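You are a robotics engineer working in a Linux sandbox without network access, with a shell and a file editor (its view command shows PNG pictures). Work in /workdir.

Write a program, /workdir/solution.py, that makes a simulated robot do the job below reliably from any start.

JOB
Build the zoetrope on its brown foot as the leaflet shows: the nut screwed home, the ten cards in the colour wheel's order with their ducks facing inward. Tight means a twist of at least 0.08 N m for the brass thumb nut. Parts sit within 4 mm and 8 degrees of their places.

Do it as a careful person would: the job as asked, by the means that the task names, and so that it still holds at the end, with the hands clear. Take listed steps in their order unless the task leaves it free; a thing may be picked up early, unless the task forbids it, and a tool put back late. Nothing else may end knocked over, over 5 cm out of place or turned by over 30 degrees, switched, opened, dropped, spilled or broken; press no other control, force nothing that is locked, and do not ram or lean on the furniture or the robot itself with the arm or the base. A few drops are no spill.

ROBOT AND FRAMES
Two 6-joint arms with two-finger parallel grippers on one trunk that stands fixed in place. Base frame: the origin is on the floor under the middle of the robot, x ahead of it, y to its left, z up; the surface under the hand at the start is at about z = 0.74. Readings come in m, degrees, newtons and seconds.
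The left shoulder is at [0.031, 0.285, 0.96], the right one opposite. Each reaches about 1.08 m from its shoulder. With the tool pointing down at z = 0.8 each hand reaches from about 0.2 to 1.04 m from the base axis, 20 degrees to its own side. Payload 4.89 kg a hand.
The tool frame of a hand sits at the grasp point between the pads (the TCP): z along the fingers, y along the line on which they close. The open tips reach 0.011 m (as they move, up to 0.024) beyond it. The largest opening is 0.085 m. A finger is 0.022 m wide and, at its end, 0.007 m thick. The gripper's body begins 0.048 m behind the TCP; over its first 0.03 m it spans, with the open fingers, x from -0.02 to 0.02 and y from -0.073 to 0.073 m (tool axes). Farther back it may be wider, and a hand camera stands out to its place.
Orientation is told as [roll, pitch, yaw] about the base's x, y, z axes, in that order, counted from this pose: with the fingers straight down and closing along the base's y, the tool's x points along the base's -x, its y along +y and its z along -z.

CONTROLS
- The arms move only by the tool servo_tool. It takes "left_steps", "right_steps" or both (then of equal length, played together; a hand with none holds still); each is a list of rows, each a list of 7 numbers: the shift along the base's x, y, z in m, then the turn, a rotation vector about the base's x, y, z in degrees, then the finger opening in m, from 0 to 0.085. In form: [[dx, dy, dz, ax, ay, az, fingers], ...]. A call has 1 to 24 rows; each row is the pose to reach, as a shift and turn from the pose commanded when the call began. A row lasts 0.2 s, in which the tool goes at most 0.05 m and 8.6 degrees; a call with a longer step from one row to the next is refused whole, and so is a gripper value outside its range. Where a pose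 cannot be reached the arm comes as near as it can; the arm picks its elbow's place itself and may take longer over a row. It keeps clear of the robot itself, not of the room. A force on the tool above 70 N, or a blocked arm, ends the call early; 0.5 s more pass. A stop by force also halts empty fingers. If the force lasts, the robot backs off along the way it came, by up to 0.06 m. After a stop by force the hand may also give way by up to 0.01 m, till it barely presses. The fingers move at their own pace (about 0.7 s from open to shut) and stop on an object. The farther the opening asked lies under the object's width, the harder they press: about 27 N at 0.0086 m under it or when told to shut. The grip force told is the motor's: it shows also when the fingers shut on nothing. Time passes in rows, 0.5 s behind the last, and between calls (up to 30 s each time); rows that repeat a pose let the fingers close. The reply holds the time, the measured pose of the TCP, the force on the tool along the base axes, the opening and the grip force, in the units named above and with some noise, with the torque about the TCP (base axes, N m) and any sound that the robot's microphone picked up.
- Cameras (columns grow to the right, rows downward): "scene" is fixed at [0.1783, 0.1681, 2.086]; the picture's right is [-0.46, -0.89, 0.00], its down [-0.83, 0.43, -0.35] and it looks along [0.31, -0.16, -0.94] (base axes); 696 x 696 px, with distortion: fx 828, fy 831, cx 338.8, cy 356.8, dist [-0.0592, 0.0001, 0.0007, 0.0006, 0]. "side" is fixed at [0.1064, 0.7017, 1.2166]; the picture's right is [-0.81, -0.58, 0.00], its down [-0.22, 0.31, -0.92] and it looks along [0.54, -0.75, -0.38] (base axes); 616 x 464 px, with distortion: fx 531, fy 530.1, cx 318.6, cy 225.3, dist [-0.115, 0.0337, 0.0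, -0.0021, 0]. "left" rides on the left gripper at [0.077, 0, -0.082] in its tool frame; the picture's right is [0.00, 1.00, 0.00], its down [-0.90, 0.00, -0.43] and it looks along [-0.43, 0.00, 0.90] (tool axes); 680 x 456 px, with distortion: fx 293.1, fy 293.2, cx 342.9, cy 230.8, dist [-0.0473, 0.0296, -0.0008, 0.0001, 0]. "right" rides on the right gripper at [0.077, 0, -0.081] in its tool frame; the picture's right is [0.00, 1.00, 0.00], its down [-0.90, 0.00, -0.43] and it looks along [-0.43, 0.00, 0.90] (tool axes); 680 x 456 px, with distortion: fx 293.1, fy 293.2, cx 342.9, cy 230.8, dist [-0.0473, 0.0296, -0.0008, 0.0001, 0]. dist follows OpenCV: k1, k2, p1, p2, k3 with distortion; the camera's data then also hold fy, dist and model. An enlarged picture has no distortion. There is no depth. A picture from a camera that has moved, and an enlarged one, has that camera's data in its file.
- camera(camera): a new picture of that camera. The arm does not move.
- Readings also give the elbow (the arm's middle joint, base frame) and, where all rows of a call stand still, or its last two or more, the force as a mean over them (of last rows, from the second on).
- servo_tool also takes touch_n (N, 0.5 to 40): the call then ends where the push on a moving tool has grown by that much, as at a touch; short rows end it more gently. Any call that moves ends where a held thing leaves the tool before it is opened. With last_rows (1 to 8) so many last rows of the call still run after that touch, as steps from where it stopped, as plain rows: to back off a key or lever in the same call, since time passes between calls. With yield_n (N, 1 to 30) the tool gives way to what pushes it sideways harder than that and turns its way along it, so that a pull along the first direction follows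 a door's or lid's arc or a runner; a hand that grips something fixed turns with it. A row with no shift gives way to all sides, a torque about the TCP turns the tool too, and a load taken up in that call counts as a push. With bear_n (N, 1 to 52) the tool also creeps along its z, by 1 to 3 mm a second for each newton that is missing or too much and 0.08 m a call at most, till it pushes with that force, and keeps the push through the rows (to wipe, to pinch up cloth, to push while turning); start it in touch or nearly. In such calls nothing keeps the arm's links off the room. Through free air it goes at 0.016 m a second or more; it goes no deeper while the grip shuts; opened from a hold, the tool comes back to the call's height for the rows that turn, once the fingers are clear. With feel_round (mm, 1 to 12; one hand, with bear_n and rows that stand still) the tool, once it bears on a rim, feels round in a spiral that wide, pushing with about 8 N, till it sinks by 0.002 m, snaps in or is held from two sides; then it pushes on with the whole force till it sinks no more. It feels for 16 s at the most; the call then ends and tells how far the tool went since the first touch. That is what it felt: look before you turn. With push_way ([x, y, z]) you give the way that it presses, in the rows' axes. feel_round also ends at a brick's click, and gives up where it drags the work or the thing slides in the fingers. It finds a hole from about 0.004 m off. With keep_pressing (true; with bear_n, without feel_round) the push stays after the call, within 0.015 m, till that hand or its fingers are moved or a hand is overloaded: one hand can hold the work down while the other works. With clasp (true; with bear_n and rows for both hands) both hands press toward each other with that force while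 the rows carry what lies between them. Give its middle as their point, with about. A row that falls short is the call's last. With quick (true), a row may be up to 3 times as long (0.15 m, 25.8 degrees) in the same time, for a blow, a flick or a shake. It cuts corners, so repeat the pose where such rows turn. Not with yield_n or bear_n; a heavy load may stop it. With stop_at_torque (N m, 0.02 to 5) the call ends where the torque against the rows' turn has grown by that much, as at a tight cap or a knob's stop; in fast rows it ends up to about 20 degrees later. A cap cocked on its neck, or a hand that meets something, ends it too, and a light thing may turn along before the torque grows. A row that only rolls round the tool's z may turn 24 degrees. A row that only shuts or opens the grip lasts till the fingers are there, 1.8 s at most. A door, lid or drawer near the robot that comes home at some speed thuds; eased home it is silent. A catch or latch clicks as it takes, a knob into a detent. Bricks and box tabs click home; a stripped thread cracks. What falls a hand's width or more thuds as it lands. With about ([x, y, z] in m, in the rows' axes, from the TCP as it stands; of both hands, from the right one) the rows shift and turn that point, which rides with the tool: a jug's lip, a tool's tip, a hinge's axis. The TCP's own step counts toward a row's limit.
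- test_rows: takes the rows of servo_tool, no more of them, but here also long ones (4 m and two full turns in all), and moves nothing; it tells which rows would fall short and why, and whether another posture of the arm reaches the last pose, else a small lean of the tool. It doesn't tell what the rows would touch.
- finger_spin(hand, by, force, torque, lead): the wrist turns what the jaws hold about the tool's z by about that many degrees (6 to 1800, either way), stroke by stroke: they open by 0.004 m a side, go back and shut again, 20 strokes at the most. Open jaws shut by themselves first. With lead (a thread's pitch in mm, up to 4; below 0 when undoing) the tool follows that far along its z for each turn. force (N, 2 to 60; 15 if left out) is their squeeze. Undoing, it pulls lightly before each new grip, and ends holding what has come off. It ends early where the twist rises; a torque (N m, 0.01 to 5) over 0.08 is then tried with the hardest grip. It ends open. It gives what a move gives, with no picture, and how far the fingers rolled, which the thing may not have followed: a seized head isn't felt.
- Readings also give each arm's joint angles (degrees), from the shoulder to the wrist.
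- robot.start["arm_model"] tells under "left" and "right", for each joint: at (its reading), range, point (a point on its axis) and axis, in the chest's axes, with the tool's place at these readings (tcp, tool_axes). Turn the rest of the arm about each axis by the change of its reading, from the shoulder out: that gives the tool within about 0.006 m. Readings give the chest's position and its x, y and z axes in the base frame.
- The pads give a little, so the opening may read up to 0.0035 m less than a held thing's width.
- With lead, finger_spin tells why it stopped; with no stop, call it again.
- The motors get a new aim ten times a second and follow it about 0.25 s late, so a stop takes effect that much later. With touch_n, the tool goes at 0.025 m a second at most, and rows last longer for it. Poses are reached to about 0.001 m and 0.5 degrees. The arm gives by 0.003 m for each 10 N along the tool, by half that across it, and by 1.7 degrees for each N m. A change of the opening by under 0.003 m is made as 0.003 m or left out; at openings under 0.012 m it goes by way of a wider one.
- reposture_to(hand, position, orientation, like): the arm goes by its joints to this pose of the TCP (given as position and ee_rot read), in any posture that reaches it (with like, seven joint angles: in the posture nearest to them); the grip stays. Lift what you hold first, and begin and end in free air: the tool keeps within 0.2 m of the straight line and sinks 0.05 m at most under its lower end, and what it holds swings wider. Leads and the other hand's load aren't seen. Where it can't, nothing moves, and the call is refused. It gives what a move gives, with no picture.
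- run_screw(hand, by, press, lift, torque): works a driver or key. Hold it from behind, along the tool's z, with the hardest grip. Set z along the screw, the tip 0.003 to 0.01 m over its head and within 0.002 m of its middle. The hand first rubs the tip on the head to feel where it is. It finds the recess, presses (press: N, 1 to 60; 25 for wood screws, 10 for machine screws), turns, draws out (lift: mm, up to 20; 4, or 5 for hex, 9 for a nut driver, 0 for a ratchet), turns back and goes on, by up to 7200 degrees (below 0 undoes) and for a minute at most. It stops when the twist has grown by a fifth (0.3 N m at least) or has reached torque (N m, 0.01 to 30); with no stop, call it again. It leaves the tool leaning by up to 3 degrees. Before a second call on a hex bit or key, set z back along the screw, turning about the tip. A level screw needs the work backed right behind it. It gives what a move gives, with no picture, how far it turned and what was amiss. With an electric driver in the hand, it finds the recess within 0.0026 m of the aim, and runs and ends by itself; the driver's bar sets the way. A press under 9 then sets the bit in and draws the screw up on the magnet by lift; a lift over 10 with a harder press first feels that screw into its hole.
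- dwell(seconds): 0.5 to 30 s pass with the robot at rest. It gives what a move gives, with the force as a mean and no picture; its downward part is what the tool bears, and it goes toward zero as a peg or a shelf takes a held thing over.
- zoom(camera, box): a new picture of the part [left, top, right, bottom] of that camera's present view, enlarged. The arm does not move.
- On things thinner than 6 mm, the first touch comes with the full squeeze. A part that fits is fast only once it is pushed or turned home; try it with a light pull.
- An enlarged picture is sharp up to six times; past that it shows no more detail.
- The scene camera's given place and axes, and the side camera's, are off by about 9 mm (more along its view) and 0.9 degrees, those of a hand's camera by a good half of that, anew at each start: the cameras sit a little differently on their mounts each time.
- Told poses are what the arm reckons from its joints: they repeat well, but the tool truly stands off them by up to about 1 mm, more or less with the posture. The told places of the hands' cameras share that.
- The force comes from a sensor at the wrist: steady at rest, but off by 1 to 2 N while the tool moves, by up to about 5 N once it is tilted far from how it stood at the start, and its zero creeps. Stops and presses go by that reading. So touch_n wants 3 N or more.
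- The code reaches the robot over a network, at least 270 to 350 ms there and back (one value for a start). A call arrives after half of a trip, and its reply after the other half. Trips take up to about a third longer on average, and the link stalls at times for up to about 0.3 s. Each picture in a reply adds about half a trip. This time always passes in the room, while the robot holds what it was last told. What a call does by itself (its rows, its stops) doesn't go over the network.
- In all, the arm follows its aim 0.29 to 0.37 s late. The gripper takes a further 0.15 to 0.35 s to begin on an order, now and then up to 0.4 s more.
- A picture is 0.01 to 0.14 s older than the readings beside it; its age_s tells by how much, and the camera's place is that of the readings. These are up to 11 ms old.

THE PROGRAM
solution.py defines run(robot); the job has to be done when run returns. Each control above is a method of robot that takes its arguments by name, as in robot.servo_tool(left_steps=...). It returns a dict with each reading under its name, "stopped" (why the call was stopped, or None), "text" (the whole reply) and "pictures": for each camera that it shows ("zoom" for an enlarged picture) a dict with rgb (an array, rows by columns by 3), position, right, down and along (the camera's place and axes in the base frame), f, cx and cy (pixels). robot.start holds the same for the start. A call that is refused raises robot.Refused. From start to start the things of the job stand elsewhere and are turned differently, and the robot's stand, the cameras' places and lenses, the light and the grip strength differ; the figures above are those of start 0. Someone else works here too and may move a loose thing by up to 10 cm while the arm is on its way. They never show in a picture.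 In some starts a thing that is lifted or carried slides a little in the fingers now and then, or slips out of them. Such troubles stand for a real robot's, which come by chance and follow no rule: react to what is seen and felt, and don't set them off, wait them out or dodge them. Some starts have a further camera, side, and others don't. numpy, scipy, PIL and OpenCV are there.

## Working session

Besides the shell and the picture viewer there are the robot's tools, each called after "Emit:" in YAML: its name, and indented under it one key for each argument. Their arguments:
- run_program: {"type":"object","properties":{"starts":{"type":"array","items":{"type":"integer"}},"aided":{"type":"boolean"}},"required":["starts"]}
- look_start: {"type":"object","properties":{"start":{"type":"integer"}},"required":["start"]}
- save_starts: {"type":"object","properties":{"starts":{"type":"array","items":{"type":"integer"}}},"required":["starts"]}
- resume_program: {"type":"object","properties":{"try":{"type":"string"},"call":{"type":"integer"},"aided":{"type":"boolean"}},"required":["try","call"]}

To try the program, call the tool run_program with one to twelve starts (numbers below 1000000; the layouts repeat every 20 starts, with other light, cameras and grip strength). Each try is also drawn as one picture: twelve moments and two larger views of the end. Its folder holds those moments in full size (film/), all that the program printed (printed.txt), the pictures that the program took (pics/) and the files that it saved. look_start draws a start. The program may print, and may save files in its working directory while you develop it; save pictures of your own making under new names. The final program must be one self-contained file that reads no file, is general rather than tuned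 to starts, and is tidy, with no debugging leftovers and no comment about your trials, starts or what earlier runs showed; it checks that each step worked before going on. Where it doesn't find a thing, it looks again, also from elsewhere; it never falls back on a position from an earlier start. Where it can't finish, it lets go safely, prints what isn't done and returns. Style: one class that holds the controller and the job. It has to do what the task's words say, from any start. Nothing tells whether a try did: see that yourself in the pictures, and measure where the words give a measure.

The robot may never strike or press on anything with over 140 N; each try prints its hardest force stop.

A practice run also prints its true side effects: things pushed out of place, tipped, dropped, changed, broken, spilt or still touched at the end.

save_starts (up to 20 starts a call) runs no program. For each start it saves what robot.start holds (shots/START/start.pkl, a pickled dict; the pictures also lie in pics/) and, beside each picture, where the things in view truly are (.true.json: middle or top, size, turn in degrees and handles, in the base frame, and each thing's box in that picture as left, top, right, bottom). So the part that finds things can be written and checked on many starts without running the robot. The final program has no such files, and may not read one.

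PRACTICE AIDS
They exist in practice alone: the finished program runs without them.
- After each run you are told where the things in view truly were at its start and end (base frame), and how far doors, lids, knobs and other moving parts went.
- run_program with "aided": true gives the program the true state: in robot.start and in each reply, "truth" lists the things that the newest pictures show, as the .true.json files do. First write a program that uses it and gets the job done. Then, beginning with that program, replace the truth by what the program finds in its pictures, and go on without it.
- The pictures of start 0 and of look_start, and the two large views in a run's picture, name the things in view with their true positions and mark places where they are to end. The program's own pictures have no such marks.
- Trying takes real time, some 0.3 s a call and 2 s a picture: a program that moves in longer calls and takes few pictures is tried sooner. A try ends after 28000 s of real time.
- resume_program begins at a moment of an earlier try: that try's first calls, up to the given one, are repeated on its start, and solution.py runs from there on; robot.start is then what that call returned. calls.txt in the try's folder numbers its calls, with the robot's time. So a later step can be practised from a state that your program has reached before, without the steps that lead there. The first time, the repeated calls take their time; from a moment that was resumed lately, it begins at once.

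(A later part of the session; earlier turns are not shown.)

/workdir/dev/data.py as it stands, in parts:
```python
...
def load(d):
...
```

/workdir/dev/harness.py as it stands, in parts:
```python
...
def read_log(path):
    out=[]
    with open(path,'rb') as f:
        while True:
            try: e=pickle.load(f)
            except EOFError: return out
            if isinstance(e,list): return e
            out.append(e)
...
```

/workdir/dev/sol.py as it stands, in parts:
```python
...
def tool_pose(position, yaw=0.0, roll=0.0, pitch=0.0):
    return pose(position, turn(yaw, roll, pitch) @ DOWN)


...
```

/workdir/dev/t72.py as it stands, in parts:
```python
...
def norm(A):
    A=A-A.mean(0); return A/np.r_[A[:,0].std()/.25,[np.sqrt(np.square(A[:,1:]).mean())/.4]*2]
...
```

```bash
cd /workdir && grep -n -B12 -A10 "70 N\|force on the tool\|Stopped: " runs/035_start4177/dbg.txt | cut -c1-230 | head -80; grep -n "STOP" runs/035_start4177/dbg.txt | cut -c1-140 | grep -v "touch" | head -20
```

```text
4-   cand washer [([131.0, -87.0], 0.0, 0.77), ([26.0, 5.0], 0.0, 0.45), ([-38.0, 293.0], 0.0, 0.27)]
5-   cand nut [([151.0, -146.0], 0.0, 0.31), ([47.0, -286.0], 0.016, 0.19), ([97.0, -360.0], 0.0, 0.16)]
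6-   cand band [([82.0, 302.0], 0.0, 1.18), ([190.0, 436.0], -0.016, 0.3), ([230.0, 354.0], -0.016, 0.29)]
7-[40 95s] r spindle [-60.21  -0.04 101.  ] share 0.53 | tcp [ 18.9   3.6 142.4] [0.1 0.2 0.1] F [0.4, 0.6, 0.2] w 0.0851
8-[44 102s] l measure bead [25.   4.9  0.1] tilt 0.0 share 0.99 [0.99] | tcp [ 45.    5.2 159.8] [-0.1  0.   0.4] F [-0.2, -0.1, -0.2] w 0.0851
9-   TRUE bead [25.0, 5.0, 7.0, 0]
10-plan bead 96 ('right', array([15.,  0., -0.]), 'cost 2.20 clear 4.8 spare 119')
11-[48 112s] r measure bead [24.9  5.   0.2] tilt 0.0 share 1.00 [1.] | tcp [24.9  4.9 89.7] [15.  -0.1  0. ] F [0.1, 0.0, 1.0] w 0.0346
12-   TRUE bead [25.0, 5.0, 7.0, 0]
13-[50 119s] r gripped bead | tcp [25.   4.9 29.9] [15.  -0.1  0. ] F [-0.1, 0.1, 0.8] w 0.0209
14-[54 123s] r held bead [ 0.3 -1.   0.3 -0.3  0.3  0. ] share 0.82 | tcp [-59.9  -0.4 151.1] [24.8 -0.2 -0.3] F [0.4, 0.2, 0.9] w 0.0209
15-[59 133s] r brought [-0.85  0.1   0.12] | tcp [-61.8   0.9 132.6] [24.8 -0.2 -0.3] F [0.0, 0.1, 0.6] w 0.0205
16:[61 138s] r STOP stopped in row 4 (right hand): the force on the tool changed by as much as was asked; the commanded pose now l | tcp [-60.8   0.6 102.2] [24.8 -0.2 -0.3] F [0.8, 0.1, 0.3] w 0.0205
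17-[61 138s] r lowered 72.7 | tcp [-60.8   0.6 102.2] [24.8 -0.2 -0.3] F [0.8, 0.1, 0.3] w 0.0205
18-[66 144s] r spindle [-60.24  -0.03 101.  ] share 0.47 | tcp [  6.3  41.4 142.9] [29.9  0.   0. ] F [-0.1, 0.3, 1.0] w 0.0851
19-[66 144s] r on spindle bead [-60.1   0.1  27.2] tilt 0.0 share 1.00 | tcp [  6.3  41.4 142.9] [29.9  0.   0. ] F [-0.1, 0.3, 1.0] w 0.0851
20-MOUNTED bead [-60.0, -0.0, 33.0, 0]
21-   cand disc [([-70.0, 196.0], 0.0, 0.95)]
22-[71 151s] l measure disc [-70.  195.1  -0.3] tilt 0.4 share 0.62 [0.61 0.62] | tcp [-50.8 193.5 179.6] [-0.1  0.1 -0.2] F [0.2, 0.0, -0.1] w 0.0851
23-   TRUE disc [-70.0, 195.0, 20.0, 0]
24-plan disc 120 ('left', array([-15.,   0.,   0.]), 'cost -0.57 clear 50.3 spare 278')
25-   cand disc [([-72.0, 195.0], 0.0, 0.76)]
26-[75 156s] l measure disc [-69.9 195.1  -0.2] tilt 0.2 share 0.67 [0.6  0.67] | tcp [-69.4 195.4 101. ] [-15.1  -0.1   0.3] F [0.3, -0.8, 0.1] w 0.0445
--
43-[110 227s] r lowered 80.7 | tcp [-61.3  -0.1 107.5] [25.2  0.1 -0.2] F [1.6, 2.6, 1.3] w 0.0247
44-[115 232s] r spindle [-60.23  -0.05 101.  ] share 0.50 | tcp [  5.7  41.6 142.9] [29.8 -0.2  0.4] F [-0.1, 0.2, 0.4] w 0.0851
45-[115 232s] r on spindle washer [-60.3  -0.2  79.1] tilt 0.0 share 0.92 | tcp [  5.7  41.6 142.9] [29.8 -0.2  0.4] F [-0.1, 0.2, 0.4] w 0.0851
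46-MOUNTED washer [-60.0, -0.0, 84.0, 0]
47-[118 237s] r measure nut [ 151.8 -145.9    0. ] tilt 0.0 share 0.75 [0.75] | tcp [ 171.1 -146.5  160.1] [ 0.1 -0.1 -0.1] F [-0.1, 0.2, 0.3] w 0.0851
48-   TRUE nut [152.0, -146.0, 7.0, 0]
49-plan nut 96 ('right', array([15., -0., -0.]), 'cost -0.42 clear 21.6 spare 63')
50-[121 241s] r measure nut [ 151.8 -146.     0. ] tilt 0.0 share 0.83 [0.83] | tcp [ 151.8 -145.    88.2] [14.8  0.1 -0.2] F [0.0, 0.5, 0.9] w 0.038
51-   TRUE nut [152.0, -146.0, 7.0, 0]
52-[123 248s] r gripped nut | tcp [ 151.8 -145.8   28.9] [15.3  0.1 -0.2] F [-0.4, -0.5, 1.2] w 0.0258
53-[127 253s] r held nut [ 0.4 -1.  -0.7  0.3  0.8 -0. ] share 0.81 | tcp [-60.3  -0.6 150.3] [25.  0.  0.] F [-0.2, 0.1, 0.2] w 0.0258
54-[132 263s] r brought [ 0.08  0.55 -0.11] | tcp [-61.3   1.3 132.5] [25.  -0.5 -0.8] F [-0.3, 0.1, 0.2] w 0.0258
55:[133 265s] r STOP stopped in row 7 (right hand): the force on the tool changed by as much as was asked; the commanded pose now l | tcp [-60.7   0.7 124.3] [25.  -0.4 -0.8] F [0.3, -0.3, 1.3] w 0.0258
56-[134 267s] r lowered 94.7 | tcp [-60.7   0.7 124.3] [25.  -0.4 -0.8] F [-0.5, 0.1, -2.3] w 0.0258
57-[139 272s] r spindle [-60.03   0.02 101.  ] share 1.00 | tcp [  6.1  42.  143. ] [29.9 -0.3 -0.2] F [-0.3, 0.6, 0.6] w 0.0851
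58-[139 272s] r on spindle nut [-60.1  -0.   96. ] tilt 0.0 share 0.88 | tcp [  6.1  42.  143. ] [29.9 -0.3 -0.2] F [-0.3, 0.6, 0.6] w 0.0851
59-MOUNTED nut [-60.0, 0.0, 102.0, 0]
60-[144 284s] r brought [-0.14  0.52  0.51] | tcp [-60.2   0.5 122. ] [161.1   0.3   0.2] F [-0.6, 0.6, 0.6] w 0.0361
61-[149 300s] r brought [ 0.16 -0.48 -0.49] | tcp [-59.9  -0.5 121. ] [160.8  -0.2   0.5] F [-0.8, 0.0, -0.1] w 0.0365
62-[154 318s] r brought [-0.54  0.32  0.11] | tcp [-60.6   0.3 121.6] [160.9   0.1  -0. ] F [-0.4, 0.0, -0.1] w 0.0365
63-[159 335s] r brought [-0.04 -0.28  0.51] | tcp [-60.1  -0.3 122. ] [161.    0.1   0.3] F [-1.3, -0.3, 0.3] w 0.0365
64-[164 352s] r brought [ 0.26 -0.28 -0.39] | tcp [-59.8  -0.3 121.1] [160.9   0.1   0.3] F [-0.2, -0.4, 0.0] w 0.0361
65-[169 367s] r brought [-0.44 -0.48  0.21] | tcp [-60.5  -0.5 121.7] [161.1   0.3   0.3] F [-0.9, -0.4, 0.0] w 0.0361
--
102-[306 650s] r STOP INJECTED drop | tcp [ -38.3 -195.6  172.5] [55.4 -0.8  0. ] F [-0.7, -1.4, -0.3] w 0.0
103-[307 651s] r ANOMALY teal | tcp [ -38.3 -195.6  172.5] [55.4 -0.8  0. ] F [-0.8, -0.8, -0.4] w 0.0179
104-   drum scores [1.33 1.34 0.31 0.33 0.37 0.37 0.44 0.34 1.33 1.32]
105-   slot misses [0.35 2.68 3.64]
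106-[311 658s] r standing {'red': (54, -0.5), 'orange': (18, -0.5), 'yellow': (342, -4.5), 'green': (306, -4.5)} | tcp [-32.6  51.4 203.2] [59.8  0.  12.1] F [-1.0, -0.2, -0.6] w 0.0847
107-   card search teal [ -66.4 -261.    17.3] share 0.89
108-   way round: front -2.54 up -5.55
109-plan width 12 ('left', array([53.,  1., 30.]), 'cost 16.69 clear -1.4 spare 18')
110-plan width 576 ('right', array([ 52.,   1., -45.]), 'cost 6.33 clear 3.3 spare 453')
111-[331 710s] r gripped width | tcp [ -89.5 -292.6   40.3] [ 51.8   0.5 -44.9] F [0.7, -2.4, 4.6] w 0.0361
112-[331 710s] r lift [-11. -10.  22.] | tcp [ -89.5 -292.6   40.3] [ 51.8   0.5 -44.9] F [0.7, -2.4, 4.6] w 0.0361
113-plan width 792 ('right', array([ 45.,  -0., -45.]), 'cost 3.29 clear 17.2 spare 306')
114:[335 724s] r STOP stopped in row 9 (right hand): the force on the tool changed by as much as was asked; the commanded pose now l | tcp [-147.4  151.8   23.8] [ 45.   -0.1 -44.8] F [0.7, -0.4, 1.6] w 0.0361
115-[335 724s] r laid down [-120.  180.    0.] | tcp [-147.4  151.8   23.8] [ 45.   -0.1 -44.8] F [0.7, -0.4, 1.6] w 0.0361
116-   card search teal [-118.5  180.     2.5] share 0.95
117-   way round: front -4.13 up -6.10
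118-plan width 12 ('left', array([45.,  0., 15.]), 'cost 0.36 clear 27.9 spare 283')
119-plan width 576 ('left', array([45.,  0., 15.]), 'cost 0.36 clear 27.9 spare 283')
120-[357 775s] l gripped width | tcp [-101.4  197.    24.5] [44.9 -0.2 15. ] F [0.6, 0.3, 3.4] w 0.0361
121-[357 775s] l lift [ 0.  0. 22.] | tcp [-101.4  197.    24.5] [44.9 -0.2 15. ] F [0.6, 0.3, 3.4] w 0.0361
122-[364 798s] r gripped card | tcp [-94.1  99.  173. ] [154.8 -52.2   0.2] F [0.5, -1.2, 1.6] w 0.0023
123-[371 813s] l spindle [-59.55  -0.24 101.  ] share 1.00 | tcp [-20.2  67.9 156.1] [60.1 -0.2  0.3] F [-0.1, -0.5, -0.1] w 0.0851
124-   drum scores [1.33 1.36 0.29 0.33 0.36 0.35 0.43 0.34 1.33 1.32]
--
135-[396 866s] r ANOMALY blue | tcp [-59.8 -83.4 143.9] [-0.2 -2.  -0.1] F [-0.9, 0.0, -0.5] w 0.0179
136-   drum scores [1.29 1.35 1.38 0.35 0.36 0.37 0.38 0.44 1.34 1.3 ]
137-   slot misses [0.83 3.   3.84]
138-[400 870s] r standing {'red': (90, -0.5), 'orange': (54, -0.5), 'yellow': (18, -4.5), 'green': (342, -4.5), 'teal': (306, -4.0)} | tcp [ -2.7   2.3 203.5] [ 0.3  0.  12.2] F [0.4, -0.5, -1.4] w 0.0851
139-   card search blue [ -59.5 -115.2   16.9] share 0.61
140-   card search blue [ -59.5 -115.2   17. ] share 0.74
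141-   way round: front 5.56 up -14.06
142-plan width 10 ('left', array([90.,  0., 39.]), 'cost 80.82 clear -21.1 spare 201')
16:[61 138s] r STOP stopped in row 4 (right hand): the force on the tool changed by as much as was asked; the commanded pose now l | tcp [-6
55:[133 265s] r STOP stopped in row 7 (right hand): the force on the tool changed by as much as was asked; the commanded pose now l | tcp [-
68:[181 407s] r STOP stopped in row 20 (right hand): the torque grew by the amount asked; the commanded pose is now the measured on | tcp [-
102:[306 650s] r STOP INJECTED drop | tcp [ -38.3 -195.6  172.5] [55.4 -0.8  0. ] F [-0.7, -1.4, -0.3] w 0.0
114:[335 724s] r STOP stopped in row 9 (right hand): the force on the tool changed by as much as was asked; the commanded pose now l | tcp [
134:[395 864s] r STOP INJECTED drop | tcp [-59.8 -83.4 143.8] [-0.2 -2.  -0.1] F [-0.7, -0.1, -0.5] w 0.0
147:[439 964s] r STOP stopped in row 5 (right hand): the force on the tool changed by as much as was asked; the commanded pose now l | tcp [
169:[501 1100s] r STOP INJECTED drop | tcp [-60.1 -62.6 134.5] [ 0.2 -2.2  0.1] F [-0.4, -0.3, -1.1] w 0.0023
178:[522 1141s] r STOP INJECTED drop | tcp [ -84.2 -176.4  172.1] [55.3 -0.9  0.1] F [-0.3, -0.1, -0.7] w 0.0
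189:[550 1206s] l STOP stopped in row 6 (right hand): the force on the tool passed its limit at 70 N (the readings are from after the | tcp 
191:[552 1213s] l STOP stopped in row 8 (left hand): the force on the tool changed by as much as was asked; the commanded pose now li | tcp 
```

```bash
cd /workdir && for d in runs/035_start*; do echo $d; grep -h "wheel\|slot misses\|ANOMALY\|rack\|Stopped" $d/dbg.txt | cut -c1-210; done
```

```text
runs/035_start4126
rack ['green', 'pink', 'orange', 'blue', 'brown', 'teal', 'white', 'red', 'purple', 'yellow'] 0.15
wheel ['red', 'orange', 'yellow', 'green', 'teal', 'blue', 'purple', 'pink', 'brown', 'white'] [(True, 0.11), (True, 0.15), (True, 0.12), (True, 0.13), (True, 0.16)]
[293 606s] r ANOMALY yellow | tcp [-59.5 -84.2 172. ] [-0.1 -2.3 -0.1] F [0.1, -0.1, -0.2] w 0.0179
   slot misses [0.13 1.16 2.69]
   slot misses [0.13 1.19 2.69]
[581 1222s] r ANOMALY blue | tcp [-60.  -83.7 172. ] [-0.  -2.4  0. ] F [0.4, -0.9, 0.5] w 0.0179
   slot misses [0.61 3.06 4.07]
   slot misses [0.61 3.2  4.2 ]
[703 1490s] r ANOMALY pink | tcp [ -69.7 -118.9  172. ] [20.7 -1.7  0.1] F [0.0, -0.5, 0.6] w 0.0179
   slot misses [0.92 4.2  5.46]
   slot misses [0.81 4.38 5.19]
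   slot misses [1.38 5.27 6.13]
   slot misses [1.47 5.34 5.97]
   slot misses [1.4  5.24 6.13]
   slot misses [1.55 5.3  5.88]
   slot misses [1.46 5.29 6.15]
runs/035_start4155
rack ['green', 'pink', 'orange', 'blue', 'brown', 'teal', 'white', 'red', 'purple', 'yellow'] 0.16
wheel ['red', 'orange', 'yellow', 'green', 'teal', 'blue', 'purple', 'pink', 'brown', 'white'] [(True, 0.08), (True, 0.17), (True, 0.14), (True, 0.14), (True, 0.13)]
[266 612s] r ANOMALY red | tcp [  10.4 -132.3  171.7] [56.1 -1.1 -0.1] F [0.0, -0.2, 0.2] w 0.0181
[480 1093s] r ANOMALY teal | tcp [-59.1 -82.9 143.9] [-0.  -2.2 -0.3] F [0.0, -0.4, 0.4] w 0.0181
   slot misses [0.26 2.71 3.83]
   slot misses [0.4  2.6  3.93]
   slot misses [1.5  5.15 5.94]
   slot misses [1.54 5.21 5.99]
   slot misses [1.47 5.23 6.  ]
runs/035_start4162
rack ['green', 'pink', 'orange', 'blue', 'brown', 'teal', 'white', 'red', 'purple', 'yellow'] 0.15
wheel ['red', 'orange', 'yellow', 'green', 'teal', 'blue', 'purple', 'pink', 'brown', 'white'] [(True, 0.1), (True, 0.13), (True, 0.14), (True, 0.18), (True, 0.08)]
[228 509s] r ANOMALY red | tcp [  15.7 -148.6  171.9] [62.3 -0.6  0.3] F [2.4, -0.5, -0.6] w 0.018
[514 1153s] r ANOMALY orange | tcp [ -75.  -164.7  171.1] [34.8 -1.3  0.3] F [0.4, -1.1, -1.0] w 0.018
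   slot misses [0.1  0.64 1.61]
   slot misses [0.1  0.59 1.54]
[672 1468s] r ANOMALY pink | tcp [ -75.5 -141.6  172.1] [34.8 -1.5 -0.3] F [1.5, -1.1, -0.8] w 0.018
   slot misses [1.04 4.23 5.28]
   slot misses [1.12 4.15 5.2 ]
   slot misses [1.5  5.18 6.04]
   slot misses [1.57 5.17 6.12]
   slot misses [1.62 5.31 6.15]
runs/035_start4177
rack ['green', 'pink', 'orange', 'blue', 'brown', 'teal', 'white', 'red', 'purple', 'yellow'] 0.23
wheel ['red', 'orange', 'yellow', 'green', 'teal', 'blue', 'purple', 'pink', 'brown', 'white'] [(True, 0.17), (True, 0.13), (True, 0.14), (True, 0.16), (True, 0.1)]
[307 651s] r ANOMALY teal | tcp [ -38.3 -195.6  172.5] [55.4 -0.8  0. ] F [-0.8, -0.8, -0.4] w 0.0179
   slot misses [0.35 2.68 3.64]
   slot misses [0.32 2.77 3.8 ]
[396 866s] r ANOMALY blue | tcp [-59.8 -83.4 143.9] [-0.2 -2.  -0.1] F [-0.9, 0.0, -0.5] w 0.0179
   slot misses [0.83 3.   3.84]
   slot misses [0.63 3.16 4.13]
[523 1143s] r ANOMALY pink | tcp [ -84.2 -176.5  172.1] [55.3 -0.9  0.1] F [-0.5, -0.3, -0.6] w 0.0179
   slot misses [1.03 4.   5.24]
   slot misses [0.9  4.1  5.33]
   slot misses [1.41 5.35 6.09]
   slot misses [1.4  5.31 6.11]
   slot misses [1.58 5.39 6.12]
runs/035_start4188
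rack ['green', 'pink', 'orange', 'blue', 'brown', 'teal', 'white', 'red', 'purple', 'yellow'] 0.12
wheel ['red', 'orange', 'yellow', 'green', 'teal', 'blue', 'purple', 'pink', 'brown', 'white'] [(True, 0.09), (True, 0.16), (True, 0.13), (True, 0.13), (True, 0.08)]
[295 611s] r ANOMALY green | tcp [-62.5 -90.5 171.7] [ 7.1 -2.1 -0.2] F [-0.2, -0.3, -0.4] w 0.0181
   slot misses [0.17 2.01 3.15]
   slot misses [0.15 2.02 3.19]
[398 845s] r ANOMALY teal | tcp [ -46.3 -152.2  172.1] [35.  -1.5 -0.2] F [0.2, -0.5, -0.2] w 0.0181
   slot misses [0.37 2.75 3.7 ]
   slot misses [0.36 2.71 3.7 ]
[507 1090s] r ANOMALY purple | tcp [ -25.7 -129.8  172.2] [27.5 -1.3  0.3] F [0.2, -0.6, -0.4] w 0.0181
   slot misses [0.85 3.74 4.66]
   slot misses [0.78 3.75 4.8 ]
[633 1375s] r ANOMALY brown | tcp [-59.4 -82.4 144.4] [-0.2 -2.4  0.3] F [0.4, 0.0, -1.0] w 0.0181
   slot misses [1.35 4.66 5.67]
   slot misses [1.43 4.76 5.58]
   slot misses [1.46 5.33 5.97]
   slot misses [1.42 5.34 5.95]
   slot misses [1.53 5.4  6.04]
   slot misses [1.74 5.39 6.01]
runs/035_start4190
rack ['green', 'pink', 'orange', 'blue', 'brown', 'teal', 'white', 'red', 'purple', 'yellow'] 0.1
wheel ['red', 'orange', 'yellow', 'green', 'teal', 'blue', 'purple', 'pink', 'brown', 'white'] [(True, 0.07), (True, 0.16), (True, 0.14), (True, 0.09), (True, 0.09)]
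[217 465s] r ANOMALY red | tcp [-48.8 -82.3 143.3] [ 7.4 -2.3  0.1] F [-0.1, -0.8, -0.5] w 0.018
[376 802s] r ANOMALY yellow | tcp [-59.7 -84.1 143.2] [ 0.  -2.4  0.2] F [-0.3, 0.0, -1.3] w 0.018
   slot misses [0.16 1.08 2.62]
   slot misses [0.14 1.04 2.57]
[552 1177s] r ANOMALY pink | tcp [-59.4 -82.7 171.3] [-0.1 -2.2  0.1] F [-0.1, -0.6, -1.4] w 0.018
   slot misses [0.96 4.28 5.34]
   slot misses [1.08 4.26 5.29]
[693 1504s] r ANOMALY brown | tcp [ -27.1 -198.1  172. ] [85.   0.1  0. ] F [-0.5, -1.1, -0.5] w 0.018
   slot misses [1.23 4.95 5.62]
   slot misses [1.31 4.87 5.51]
   slot misses [1.55 5.38 6.13]
   slot misses [1.52 5.35 6.16]
   slot misses [1.59 5.37 6.15]
```

```bash
cd /workdir && sed -n 176,205p runs/035_start4177/dbg.txt | cut -c1-260; sed -n 545,556p runs/035_start4177/calls.txt | cut -c1-300
```

```text
[520 1134s] r gripped card | tcp [ -99.7 -235.    74.8] [90.1 -0.1  0. ] F [-0.8, 0.2, -0.4] w 0.0023
ARM pink 9
[522 1141s] r STOP INJECTED drop | tcp [ -84.2 -176.4  172.1] [55.3 -0.9  0.1] F [-0.3, -0.1, -0.7] w 0.0
[523 1143s] r ANOMALY pink | tcp [ -84.2 -176.5  172.1] [55.3 -0.9  0.1] F [-0.5, -0.3, -0.6] w 0.0179
   drum scores [1.36 1.3  1.37 1.37 1.31 0.38 0.33 0.3  1.33 1.38]
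   slot misses [1.03 4.   5.24]
[527 1149s] r standing {'red': (162, 0.0), 'orange': (126, 0.0), 'yellow': (90, -4.0), 'green': (54, 0.0), 'teal': (18, -4.5), 'blue': (342, -4.0), 'purple': (306, -2.5)} | tcp [-34.7  50.9 203.4] [60.  -0.1 11.8] F [-0.7, 0.5, -1.4] w 0.0847
   card search pink [ -68.  -211.8   18.5] share 0.83
   way round: front 4.02 up -16.67
plan width 12 ('left', array([ -8.,  -0., -15.]), 'cost 1.52 clear 15.8 spare 106')
plan width 576 ('left', array([ -8.,  -0., -15.]), 'cost 1.52 clear 15.8 spare 106')
[547 1198s] l gripped width | tcp [ -91.2 -207.4   41. ] [ -8.6  -0.3 -14.8] F [-0.5, 0.4, 3.4] w 0.0361
[547 1198s] l lift [-11. -10.  22.] | tcp [ -91.2 -207.4   41. ] [ -8.6  -0.3 -14.8] F [-0.5, 0.4, 3.4] w 0.0361
[550 1206s] l STOP stopped in row 6 (right hand): the force on the tool passed its limit at 70 N (the readings are from after the | tcp [-104.3 -213.   175.3] [ -8.7  -1.3 -15.2] F [-0.8, -0.3, 0.7] w 0.0361
plan width 792 ('left', array([  0.,  -0., -15.]), 'cost -0.48 clear 27.2 spare 402')
[552 1213s] l STOP stopped in row 8 (left hand): the force on the tool changed by as much as was asked; the commanded pose now li | tcp [-143.6  180.9   25. ] [  0.1  -0.2 -15. ] F [-0.5, -0.4, 1.0] w 0.0361
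[552 1213s] l laid down [-120.  180.    0.] | tcp [-143.6  180.9   25. ] [  0.1  -0.2 -15. ] F [-0.5, -0.4, 1.0] w 0.0361
   card search pink [-120.4  181.     2.6] share 0.98
   way round: front 3.64 up -13.45
plan width 12 ('left', array([ -0.,   0., -15.]), 'cost 0.30 clear 27.8 spare 387')
plan width 578 ('left', array([ -0.,   0., -15.]), 'cost 0.30 clear 27.8 spare 387')
[573 1263s] l gripped width | tcp [-126.4  180.8   25. ] [ -0.    0.  -15.3] F [-3.3, -1.8, 4.6] w 0.0361
[573 1263s] l lift [ 0.  0. 22.] | tcp [-126.4  180.8   25. ] [ -0.    0.  -15.3] F [-3.3, -1.8, 4.6] w 0.0361
[579 1283s] r gripped card | tcp [-93.2  99.  172.8] [-25.   52.4  -0. ] F [0.3, -1.1, 1.3] w 0.0023
[585 1295s] l spindle [-59.54  -0.07 101.  ] share 1.00 | tcp [-99.  -67.9 155.3] [-120.     0.2   -0.2] F [0.0, -0.2, -0.1] w 0.0851
   drum scores [1.33 1.36 1.39 1.38 1.3  0.44 0.35 0.3  1.27 1.33]
   slot misses [0.9  4.1  5.33]
[588 1298s] l standing {'red': (161, 0.0), 'orange': (125, 0.0), 'yellow': (89, -4.0), 'green': (53, -0.5), 'teal': (17, -4.5), 'blue': (341, -4.0), 'purple': (305, -2.5)} | tcp [-89.2 -52.3 215.3] [-120.    -0.2   11.9] F [-0.7, -0.1, -0.7] w 0.0851
[594 1311s] r drum [-59.7  -0.6  40.1] yaw 0.9 tilt 0.4 | tcp [-60.6 -82.4 143.4] [-1.  -2.3  0.1] F [-0.6, 0.3, -0.8] w 0.0023
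[595 1311s] r card [-1.3 -1.3  1.5  0.1 -0.3  0. ] share 0.69 | tcp [-60.6 -82.4 143.4] [-1.  -2.3  0.1] F [-0.6, 0.3, -0.8] w 0.0023
545 1174.0 s zoom
546 1174.6 s zoom
547 1185.8 s servo_tool
548 1191.2 s servo_tool
549 1191.6 s zoom
550 1195.8 s servo_tool
551 1197.5 s servo_tool
552 1201.4 s servo_tool
553 1203.9 s servo_tool
554 1205.9 s servo_tool
555 1210.9 s servo_tool
556 1213.3 s servo_tool
```

```bash
cd /workdir/dev && ls -d ../runs/03[1-5]_* | wc -l; ls -la ../runs/035_start4177/ ; cat > t73.py <<'PY'
"""least distance between the two arms along all commanded rows of the logs"""
import sys,glob,pickle,numpy as np
from multiprocessing import Pool
from scipy.spatial.transform import Rotation as R
from harness import read_log
from sol import tool_pose
def seg(a,b,n): return np.linspace(a,b,n)
def body(T,elbow):
    p,z,x,y=T[:3,3],T[:3,2],T[:3,0],T[:3,1]
    pts=[(p+0.012*z,0.02)]
    pts+=[(p-0.065*z+s*y,0.025) for s in(-0.05,0,0.05)]
    pts+=[(p-0.09*z+0.075*x,0.035)]
    pts+=[(p-d*z,0.05) for d in np.arange(0.11,0.25,0.03)]
    w=p-0.242*z
    pts+=[(q,0.06) for q in seg(w,elbow,8)]
    return np.array([q for q,_ in pts]),np.array([r for _,r in pts])
def gap(A,B):
    d=np.linalg.norm(A[0][:,None]-B[0],axis=-1)-A[1][:,None]-B[1]
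    i,j=np.unravel_index(d.argmin(),d.shape); return d.min(),i,j
def one(f):
    L=read_log(f); out=[]; prev=L[0][2]
    def T(r,h): a=r[h+'_ee_rot']; return tool_pose(r[h+'_position'],a[2],a[0],a[1])
    for k,(name,args,r) in enumerate(L[1:],1):
        if name=='servo_tool':
            h='left' if 'left_steps' in args else 'right'; o='right' if h=='left' else 'left'
            B=body(T(prev,o),np.array(prev[o+'_elbow'])); T0=T(prev,h); rows=args[h+'_steps']; best=(9,)
            for n,row in enumerate(rows):
                Tn=T0.copy(); Tn[:3,3]+=row[:3]; Tn[:3,:3]=R.from_rotvec(row[3:6],degrees=True).as_matrix()@T0[:3,:3]
                s=(n+1)/len(rows); e=(1-s)*np.array(prev[h+'_elbow'])+s*np.array(r[h+'_elbow'])
                g=gap(body(Tn,e),B)
                if g[0]<best[0]: best=(*g,Tn[:3,3].round(3).tolist(),np.round(prev[o+'_position'],3).tolist())
            out.append((k,h,best))
        if 'left_position' in r: prev=r
    return f,out
if __name__=='__main__':
    fs=sorted(sum([glob.glob(f'../runs/{p}_start*/log.pkl') for p in sys.argv[1:]],[]))
    with Pool(4) as P: res=P.map(one,fs,1)
    pickle.dump(res,open('/tmp/gaps.pkl','wb'))
    for f,out in res:
        out=sorted(out,key=lambda o:o[2][0]); print(f[8:-8],[(k,h[0],round(b[0]*1000),int(b[1]),int(b[2])) for k,h,b in out[:6]])
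PY
time python3 t73.py 031 033 034 035
```

```text
30
total 109756
drwxr-xr-x   4 agent agent      4096 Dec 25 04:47 .
drwxr-xr-x 131 agent agent      4096 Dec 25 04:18 ..
-rw-r--r--   1 agent agent     14837 Jan  1  1970 calls.txt
-rw-r--r--   1 agent agent     25434 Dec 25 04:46 dbg.txt
drwxr-xr-x   2 agent agent      4096 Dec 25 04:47 film
-rw-r--r--   1 agent agent   1362344 Jan  1  1970 film.png
-rw-r--r--   1 agent agent 110930201 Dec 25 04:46 log.pkl
drwxr-xr-x   2 agent agent     20480 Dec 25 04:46 pics
-rw-r--r--   1 agent agent        13 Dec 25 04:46 printed.txt
-rw-r--r--   1 agent agent      2403 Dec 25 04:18 solution.py
031_start2016 [(458, 'r', 92, 4, 1), (609, 'r', 95, 4, 1), (455, 'r', 103, 4, 1), (606, 'r', 106, 4, 1), (242, 'r', 113, 10, 1), (307, 'r', 114, 4, 1)]
031_start2044 [(100, 'r', 125, 4, 1), (97, 'r', 133, 4, 1), (124, 'r', 135, 4, 1), (121, 'r', 135, 4, 1), (74, 'l', 160, 1, 3), (208, 'l', 160, 1, 3)]
031_start2045 [(140, 'r', 127, 4, 1), (143, 'r', 128, 4, 1), (119, 'r', 129, 4, 1), (116, 'r', 137, 4, 1), (162, 'r', 164, 3, 1), (115, 'l', 166, 1, 3)]
031_start2050 [(133, 'r', 120, 4, 1), (108, 'r', 126, 4, 1), (187, 'r', 134, 3, 1), (184, 'r', 134, 3, 1), (130, 'r', 135, 4, 1), (105, 'r', 136, 4, 1)]
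031_start2058 [(111, 'r', 165, 3, 1), (115, 'r', 166, 3, 1), (71, 'l', 166, 1, 3), (76, 'l', 166, 1, 3), (95, 'l', 167, 1, 3), (110, 'r', 169, 3, 1)]
031_start2063 [(143, 'r', 124, 4, 1), (140, 'r', 125, 4, 1), (119, 'r', 133, 4, 1), (77, 'l', 140, 1, 3), (176, 'l', 141, 1, 3), (173, 'l', 146, 1, 3)]
033_start2018 [(499, 'r', -13, 0, 0), (500, 'l', -13, 0, 0), (498, 'r', -12, 0, 0), (497, 'r', -12, 0, 0), (501, 'l', 0, 0, 0), (369, 'r', 3, 0, 0)]
033_start2048 [(233, 'r', 107, 10, 1), (234, 'r', 108, 10, 1), (232, 'r', 108, 10, 1), (274, 'r', 111, 4, 1), (236, 'r', 113, 10, 1), (271, 'r', 118, 4, 1)]
033_start2058 [(392, 'r', -12, 0, 0), (393, 'r', -12, 0, 0), (394, 'l', -12, 0, 0), (395, 'l', 1, 0, 0), (306, 'l', 4, 0, 0), (305, 'r', 4, 0, 0)]
033_start2063 [(427, 'r', -16, 3, 10), (436, 'r', -10, 0, 1), (431, 'r', -7, 0, 4), (430, 'r', -7, 0, 1), (428, 'l', -6, 10, 3), (433, 'r', -2, 0, 4)]
033_start2082 [(483, 'r', 3, 0, 0), (482, 'r', 4, 0, 0), (484, 'l', 4, 0, 0), (485, 'l', 15, 0, 0), (486, 'r', 57, 0, 0), (481, 'r', 59, 0, 0)]
033_start2092 [(480, 'l', -14, 1, 3), (347, 'r', -13, 0, 0), (483, 'r', -12, 0, 0), (484, 'r', -12, 0, 0), (485, 'l', -12, 0, 0), (348, 'l', -12, 0, 0)]
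034_start2048 [(480, 'l', 1, 0, 0), (479, 'r', 1, 0, 0), (478, 'r', 1, 0, 0), (289, 'r', 5, 0, 0), (290, 'r', 5, 0, 0), (291, 'l', 5, 0, 0)]
034_start4101 [(375, 'r', 2, 0, 0), (405, 'r', 6, 0, 0), (406, 'l', 7, 0, 0), (404, 'r', 7, 0, 0), (407, 'l', 20, 0, 0), (376, 'r', 38, 0, 0)]
034_start4113 [(321, 'r', 110, 10, 1), (304, 'r', 110, 10, 1), (504, 'r', 111, 10, 1), (287, 'r', 111, 10, 1), (503, 'r', 111, 10, 1), (322, 'r', 111, 10, 1)]
034_start4126 [(522, 'r', -12, 0, 0), (521, 'r', -12, 0, 0), (523, 'l', -12, 0, 0), (524, 'l', 2, 0, 0), (520, 'r', 42, 0, 0), (525, 'r', 48, 0, 0)]
034_start4139 [(522, 'r', 2, 0, 0), (556, 'r', 2, 0, 0), (557, 'r', 2, 0, 0), (523, 'r', 2, 0, 0), (524, 'r', 2, 0, 0), (558, 'l', 2, 0, 0)]
034_start4155 [(508, 'r', 4, 0, 0), (509, 'l', 4, 0, 0), (336, 'r', 4, 0, 0), (507, 'r', 4, 0, 0), (337, 'r', 5, 0, 0), (338, 'l', 5, 0, 0)]
035_start4126 [(653, 'r', -12, 0, 0), (652, 'r', -11, 0, 0), (654, 'l', -11, 0, 0), (655, 'l', 2, 0, 0), (505, 'r', 5, 0, 0), (506, 'l', 5, 0, 0)]
035_start4155 [(385, 'r', -14, 0, 0), (386, 'l', -13, 0, 0), (384, 'r', -13, 0, 0), (338, 'r', -13, 0, 0), (340, 'r', -13, 0, 0), (339, 'r', -13, 0, 0)]
035_start4162 [(698, 'r', -10, 3, 10), (699, 'l', -3, 10, 3), (702, 'r', 4, 0, 0), (703, 'r', 4, 0, 0), (704, 'l', 5, 0, 0), (479, 'r', 5, 0, 0)]
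035_start4177 [(550, 'l', -25, 5, 3), (578, 'r', -12, 0, 0), (579, 'r', -12, 0, 0), (580, 'l', -12, 0, 0), (551, 'l', -10, 5, 3), (549, 'r', -7, 3, 10)]
035_start4188 [(580, 'r', -14, 0, 0), (581, 'l', -13, 0, 0), (579, 'r', -13, 0, 0), (582, 'l', 1, 0, 0), (366, 'r', 4, 0, 0), (367, 'l', 5, 0, 0)]
035_start4190 [(447, 'r', -13, 0, 0), (448, 'r', -13, 0, 0), (325, 'r', -13, 0, 0), (327, 'l', -12, 0, 0), (326, 'r', -12, 0, 0), (449, 'l', -12, 0, 0)]
real	0m5.482s
user	0m6.984s
sys	0m2.369s
```

```bash
cd /workdir/dev && python3 - <<'PY'
import pickle
res=pickle.load(open('/tmp/gaps.pkl','rb'))
for f,out in res:
    for k,h,b in out:
        if b[0]<0.06 and (b[1],b[2])!=(0,0): print(f[8:-8],k,h,round(b[0]*1000),b[1:])
PY
grep -n "^\[4[23]" ../runs/033_start2063/dbg.txt | cut -c1-220;  grep -n "^\[4[78]" ../runs/033_start2092/dbg.txt | cut -c1-220
```

```text
033_start2063 427 right -16 (np.int64(3), np.int64(10), [0.681, -0.314, 0.985], [0.655, -0.15, 0.817])
033_start2063 428 left -6 (np.int64(10), np.int64(3), [0.655, -0.15, 0.852], [0.681, -0.315, 0.986])
033_start2063 430 right -7 (np.int64(0), np.int64(1), [0.623, -0.124, 0.995], [0.672, -0.057, 0.905])
033_start2063 431 right -7 (np.int64(0), np.int64(4), [0.596, -0.039, 0.995], [0.672, -0.057, 0.905])
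033_start2063 432 right -2 (np.int64(0), np.int64(4), [0.591, -0.017, 0.99], [0.672, -0.057, 0.905])
033_start2063 433 right -2 (np.int64(0), np.int64(4), [0.592, -0.017, 0.988], [0.672, -0.057, 0.905])
033_start2063 435 right 20 (np.int64(0), np.int64(4), [0.587, -0.009, 0.962], [0.672, -0.057, 0.905])
033_start2063 436 right -10 (np.int64(0), np.int64(1), [0.623, -0.123, 0.99], [0.672, -0.057, 0.905])
033_start2092 479 right 0 (np.int64(3), np.int64(10), [0.58, -0.265, 0.986], [0.612, -0.153, 0.818])
033_start2092 480 left -14 (np.int64(1), np.int64(3), [0.612, -0.153, 0.957], [0.58, -0.265, 0.986])
034_start2048 475 left 57 (np.int64(1), np.int64(3), [0.573, -0.09, 0.956], [0.58, -0.266, 0.986])
035_start4162 698 right -10 (np.int64(3), np.int64(10), [0.581, -0.266, 0.986], [0.587, -0.123, 0.818])
035_start4162 699 left -3 (np.int64(10), np.int64(3), [0.587, -0.123, 0.852], [0.58, -0.266, 0.986])
035_start4177 549 right -7 (np.int64(3), np.int64(10), [0.63, -0.316, 0.986], [0.627, -0.232, 0.818])
035_start4177 550 left -25 (np.int64(5), np.int64(3), [0.627, -0.232, 0.957], [0.629, -0.315, 0.986])
035_start4177 551 left -10 (np.int64(5), np.int64(3), [0.625, -0.228, 0.967], [0.635, -0.321, 1.0])
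141:[425 863s] l gripped width | tcp [-113.9 -125.3   39.8] [-86.7   0.1  11.8] F [0.8, -1.1, 2.8] w 0.036
142:[425 863s] l lift [-11. -10.  22.] | tcp [-113.9 -125.3   39.8] [-86.7   0.1  11.8] F [0.8, -1.1, 2.8] w 0.036
144:[439 900s] l STOP stopped in row 8 (left hand): the force on the tool changed by as much as was asked; the commanded pose now li | tcp [-91.8 179.7  24.6] [ 0.1 -0.  30.1] F [0.3, 0.8, 1.8] w 0.036
145:[439 900s] l laid down [-120.  180.    0.] | tcp [-91.8 179.7  24.6] [ 0.1 -0.  30.1] F [0.3, 0.8, 1.8] w 0.036
13:[48 110s] r gripped bead | tcp [162.2 -91.   29.3] [14.7 -0.  -0. ] F [0.1, -0.2, 0.7] w 0.0216
163:[477 1041s] l gripped width | tcp [ -67.6 -188.4   41.3] [-38.7  -0.2  15. ] F [-1.1, -0.3, 3.3] w 0.0356
164:[477 1041s] l lift [ 0.  0. 22.] | tcp [ -67.6 -188.4   41.3] [-38.7  -0.2  15. ] F [-1.1, -0.3, 3.3] w 0.0356
165:[484 1065s] r gripped card | tcp [-93.2  99.1 173.1] [154.6 -52.2   0. ] F [0.2, 0.6, 1.7] w 0.0023
```

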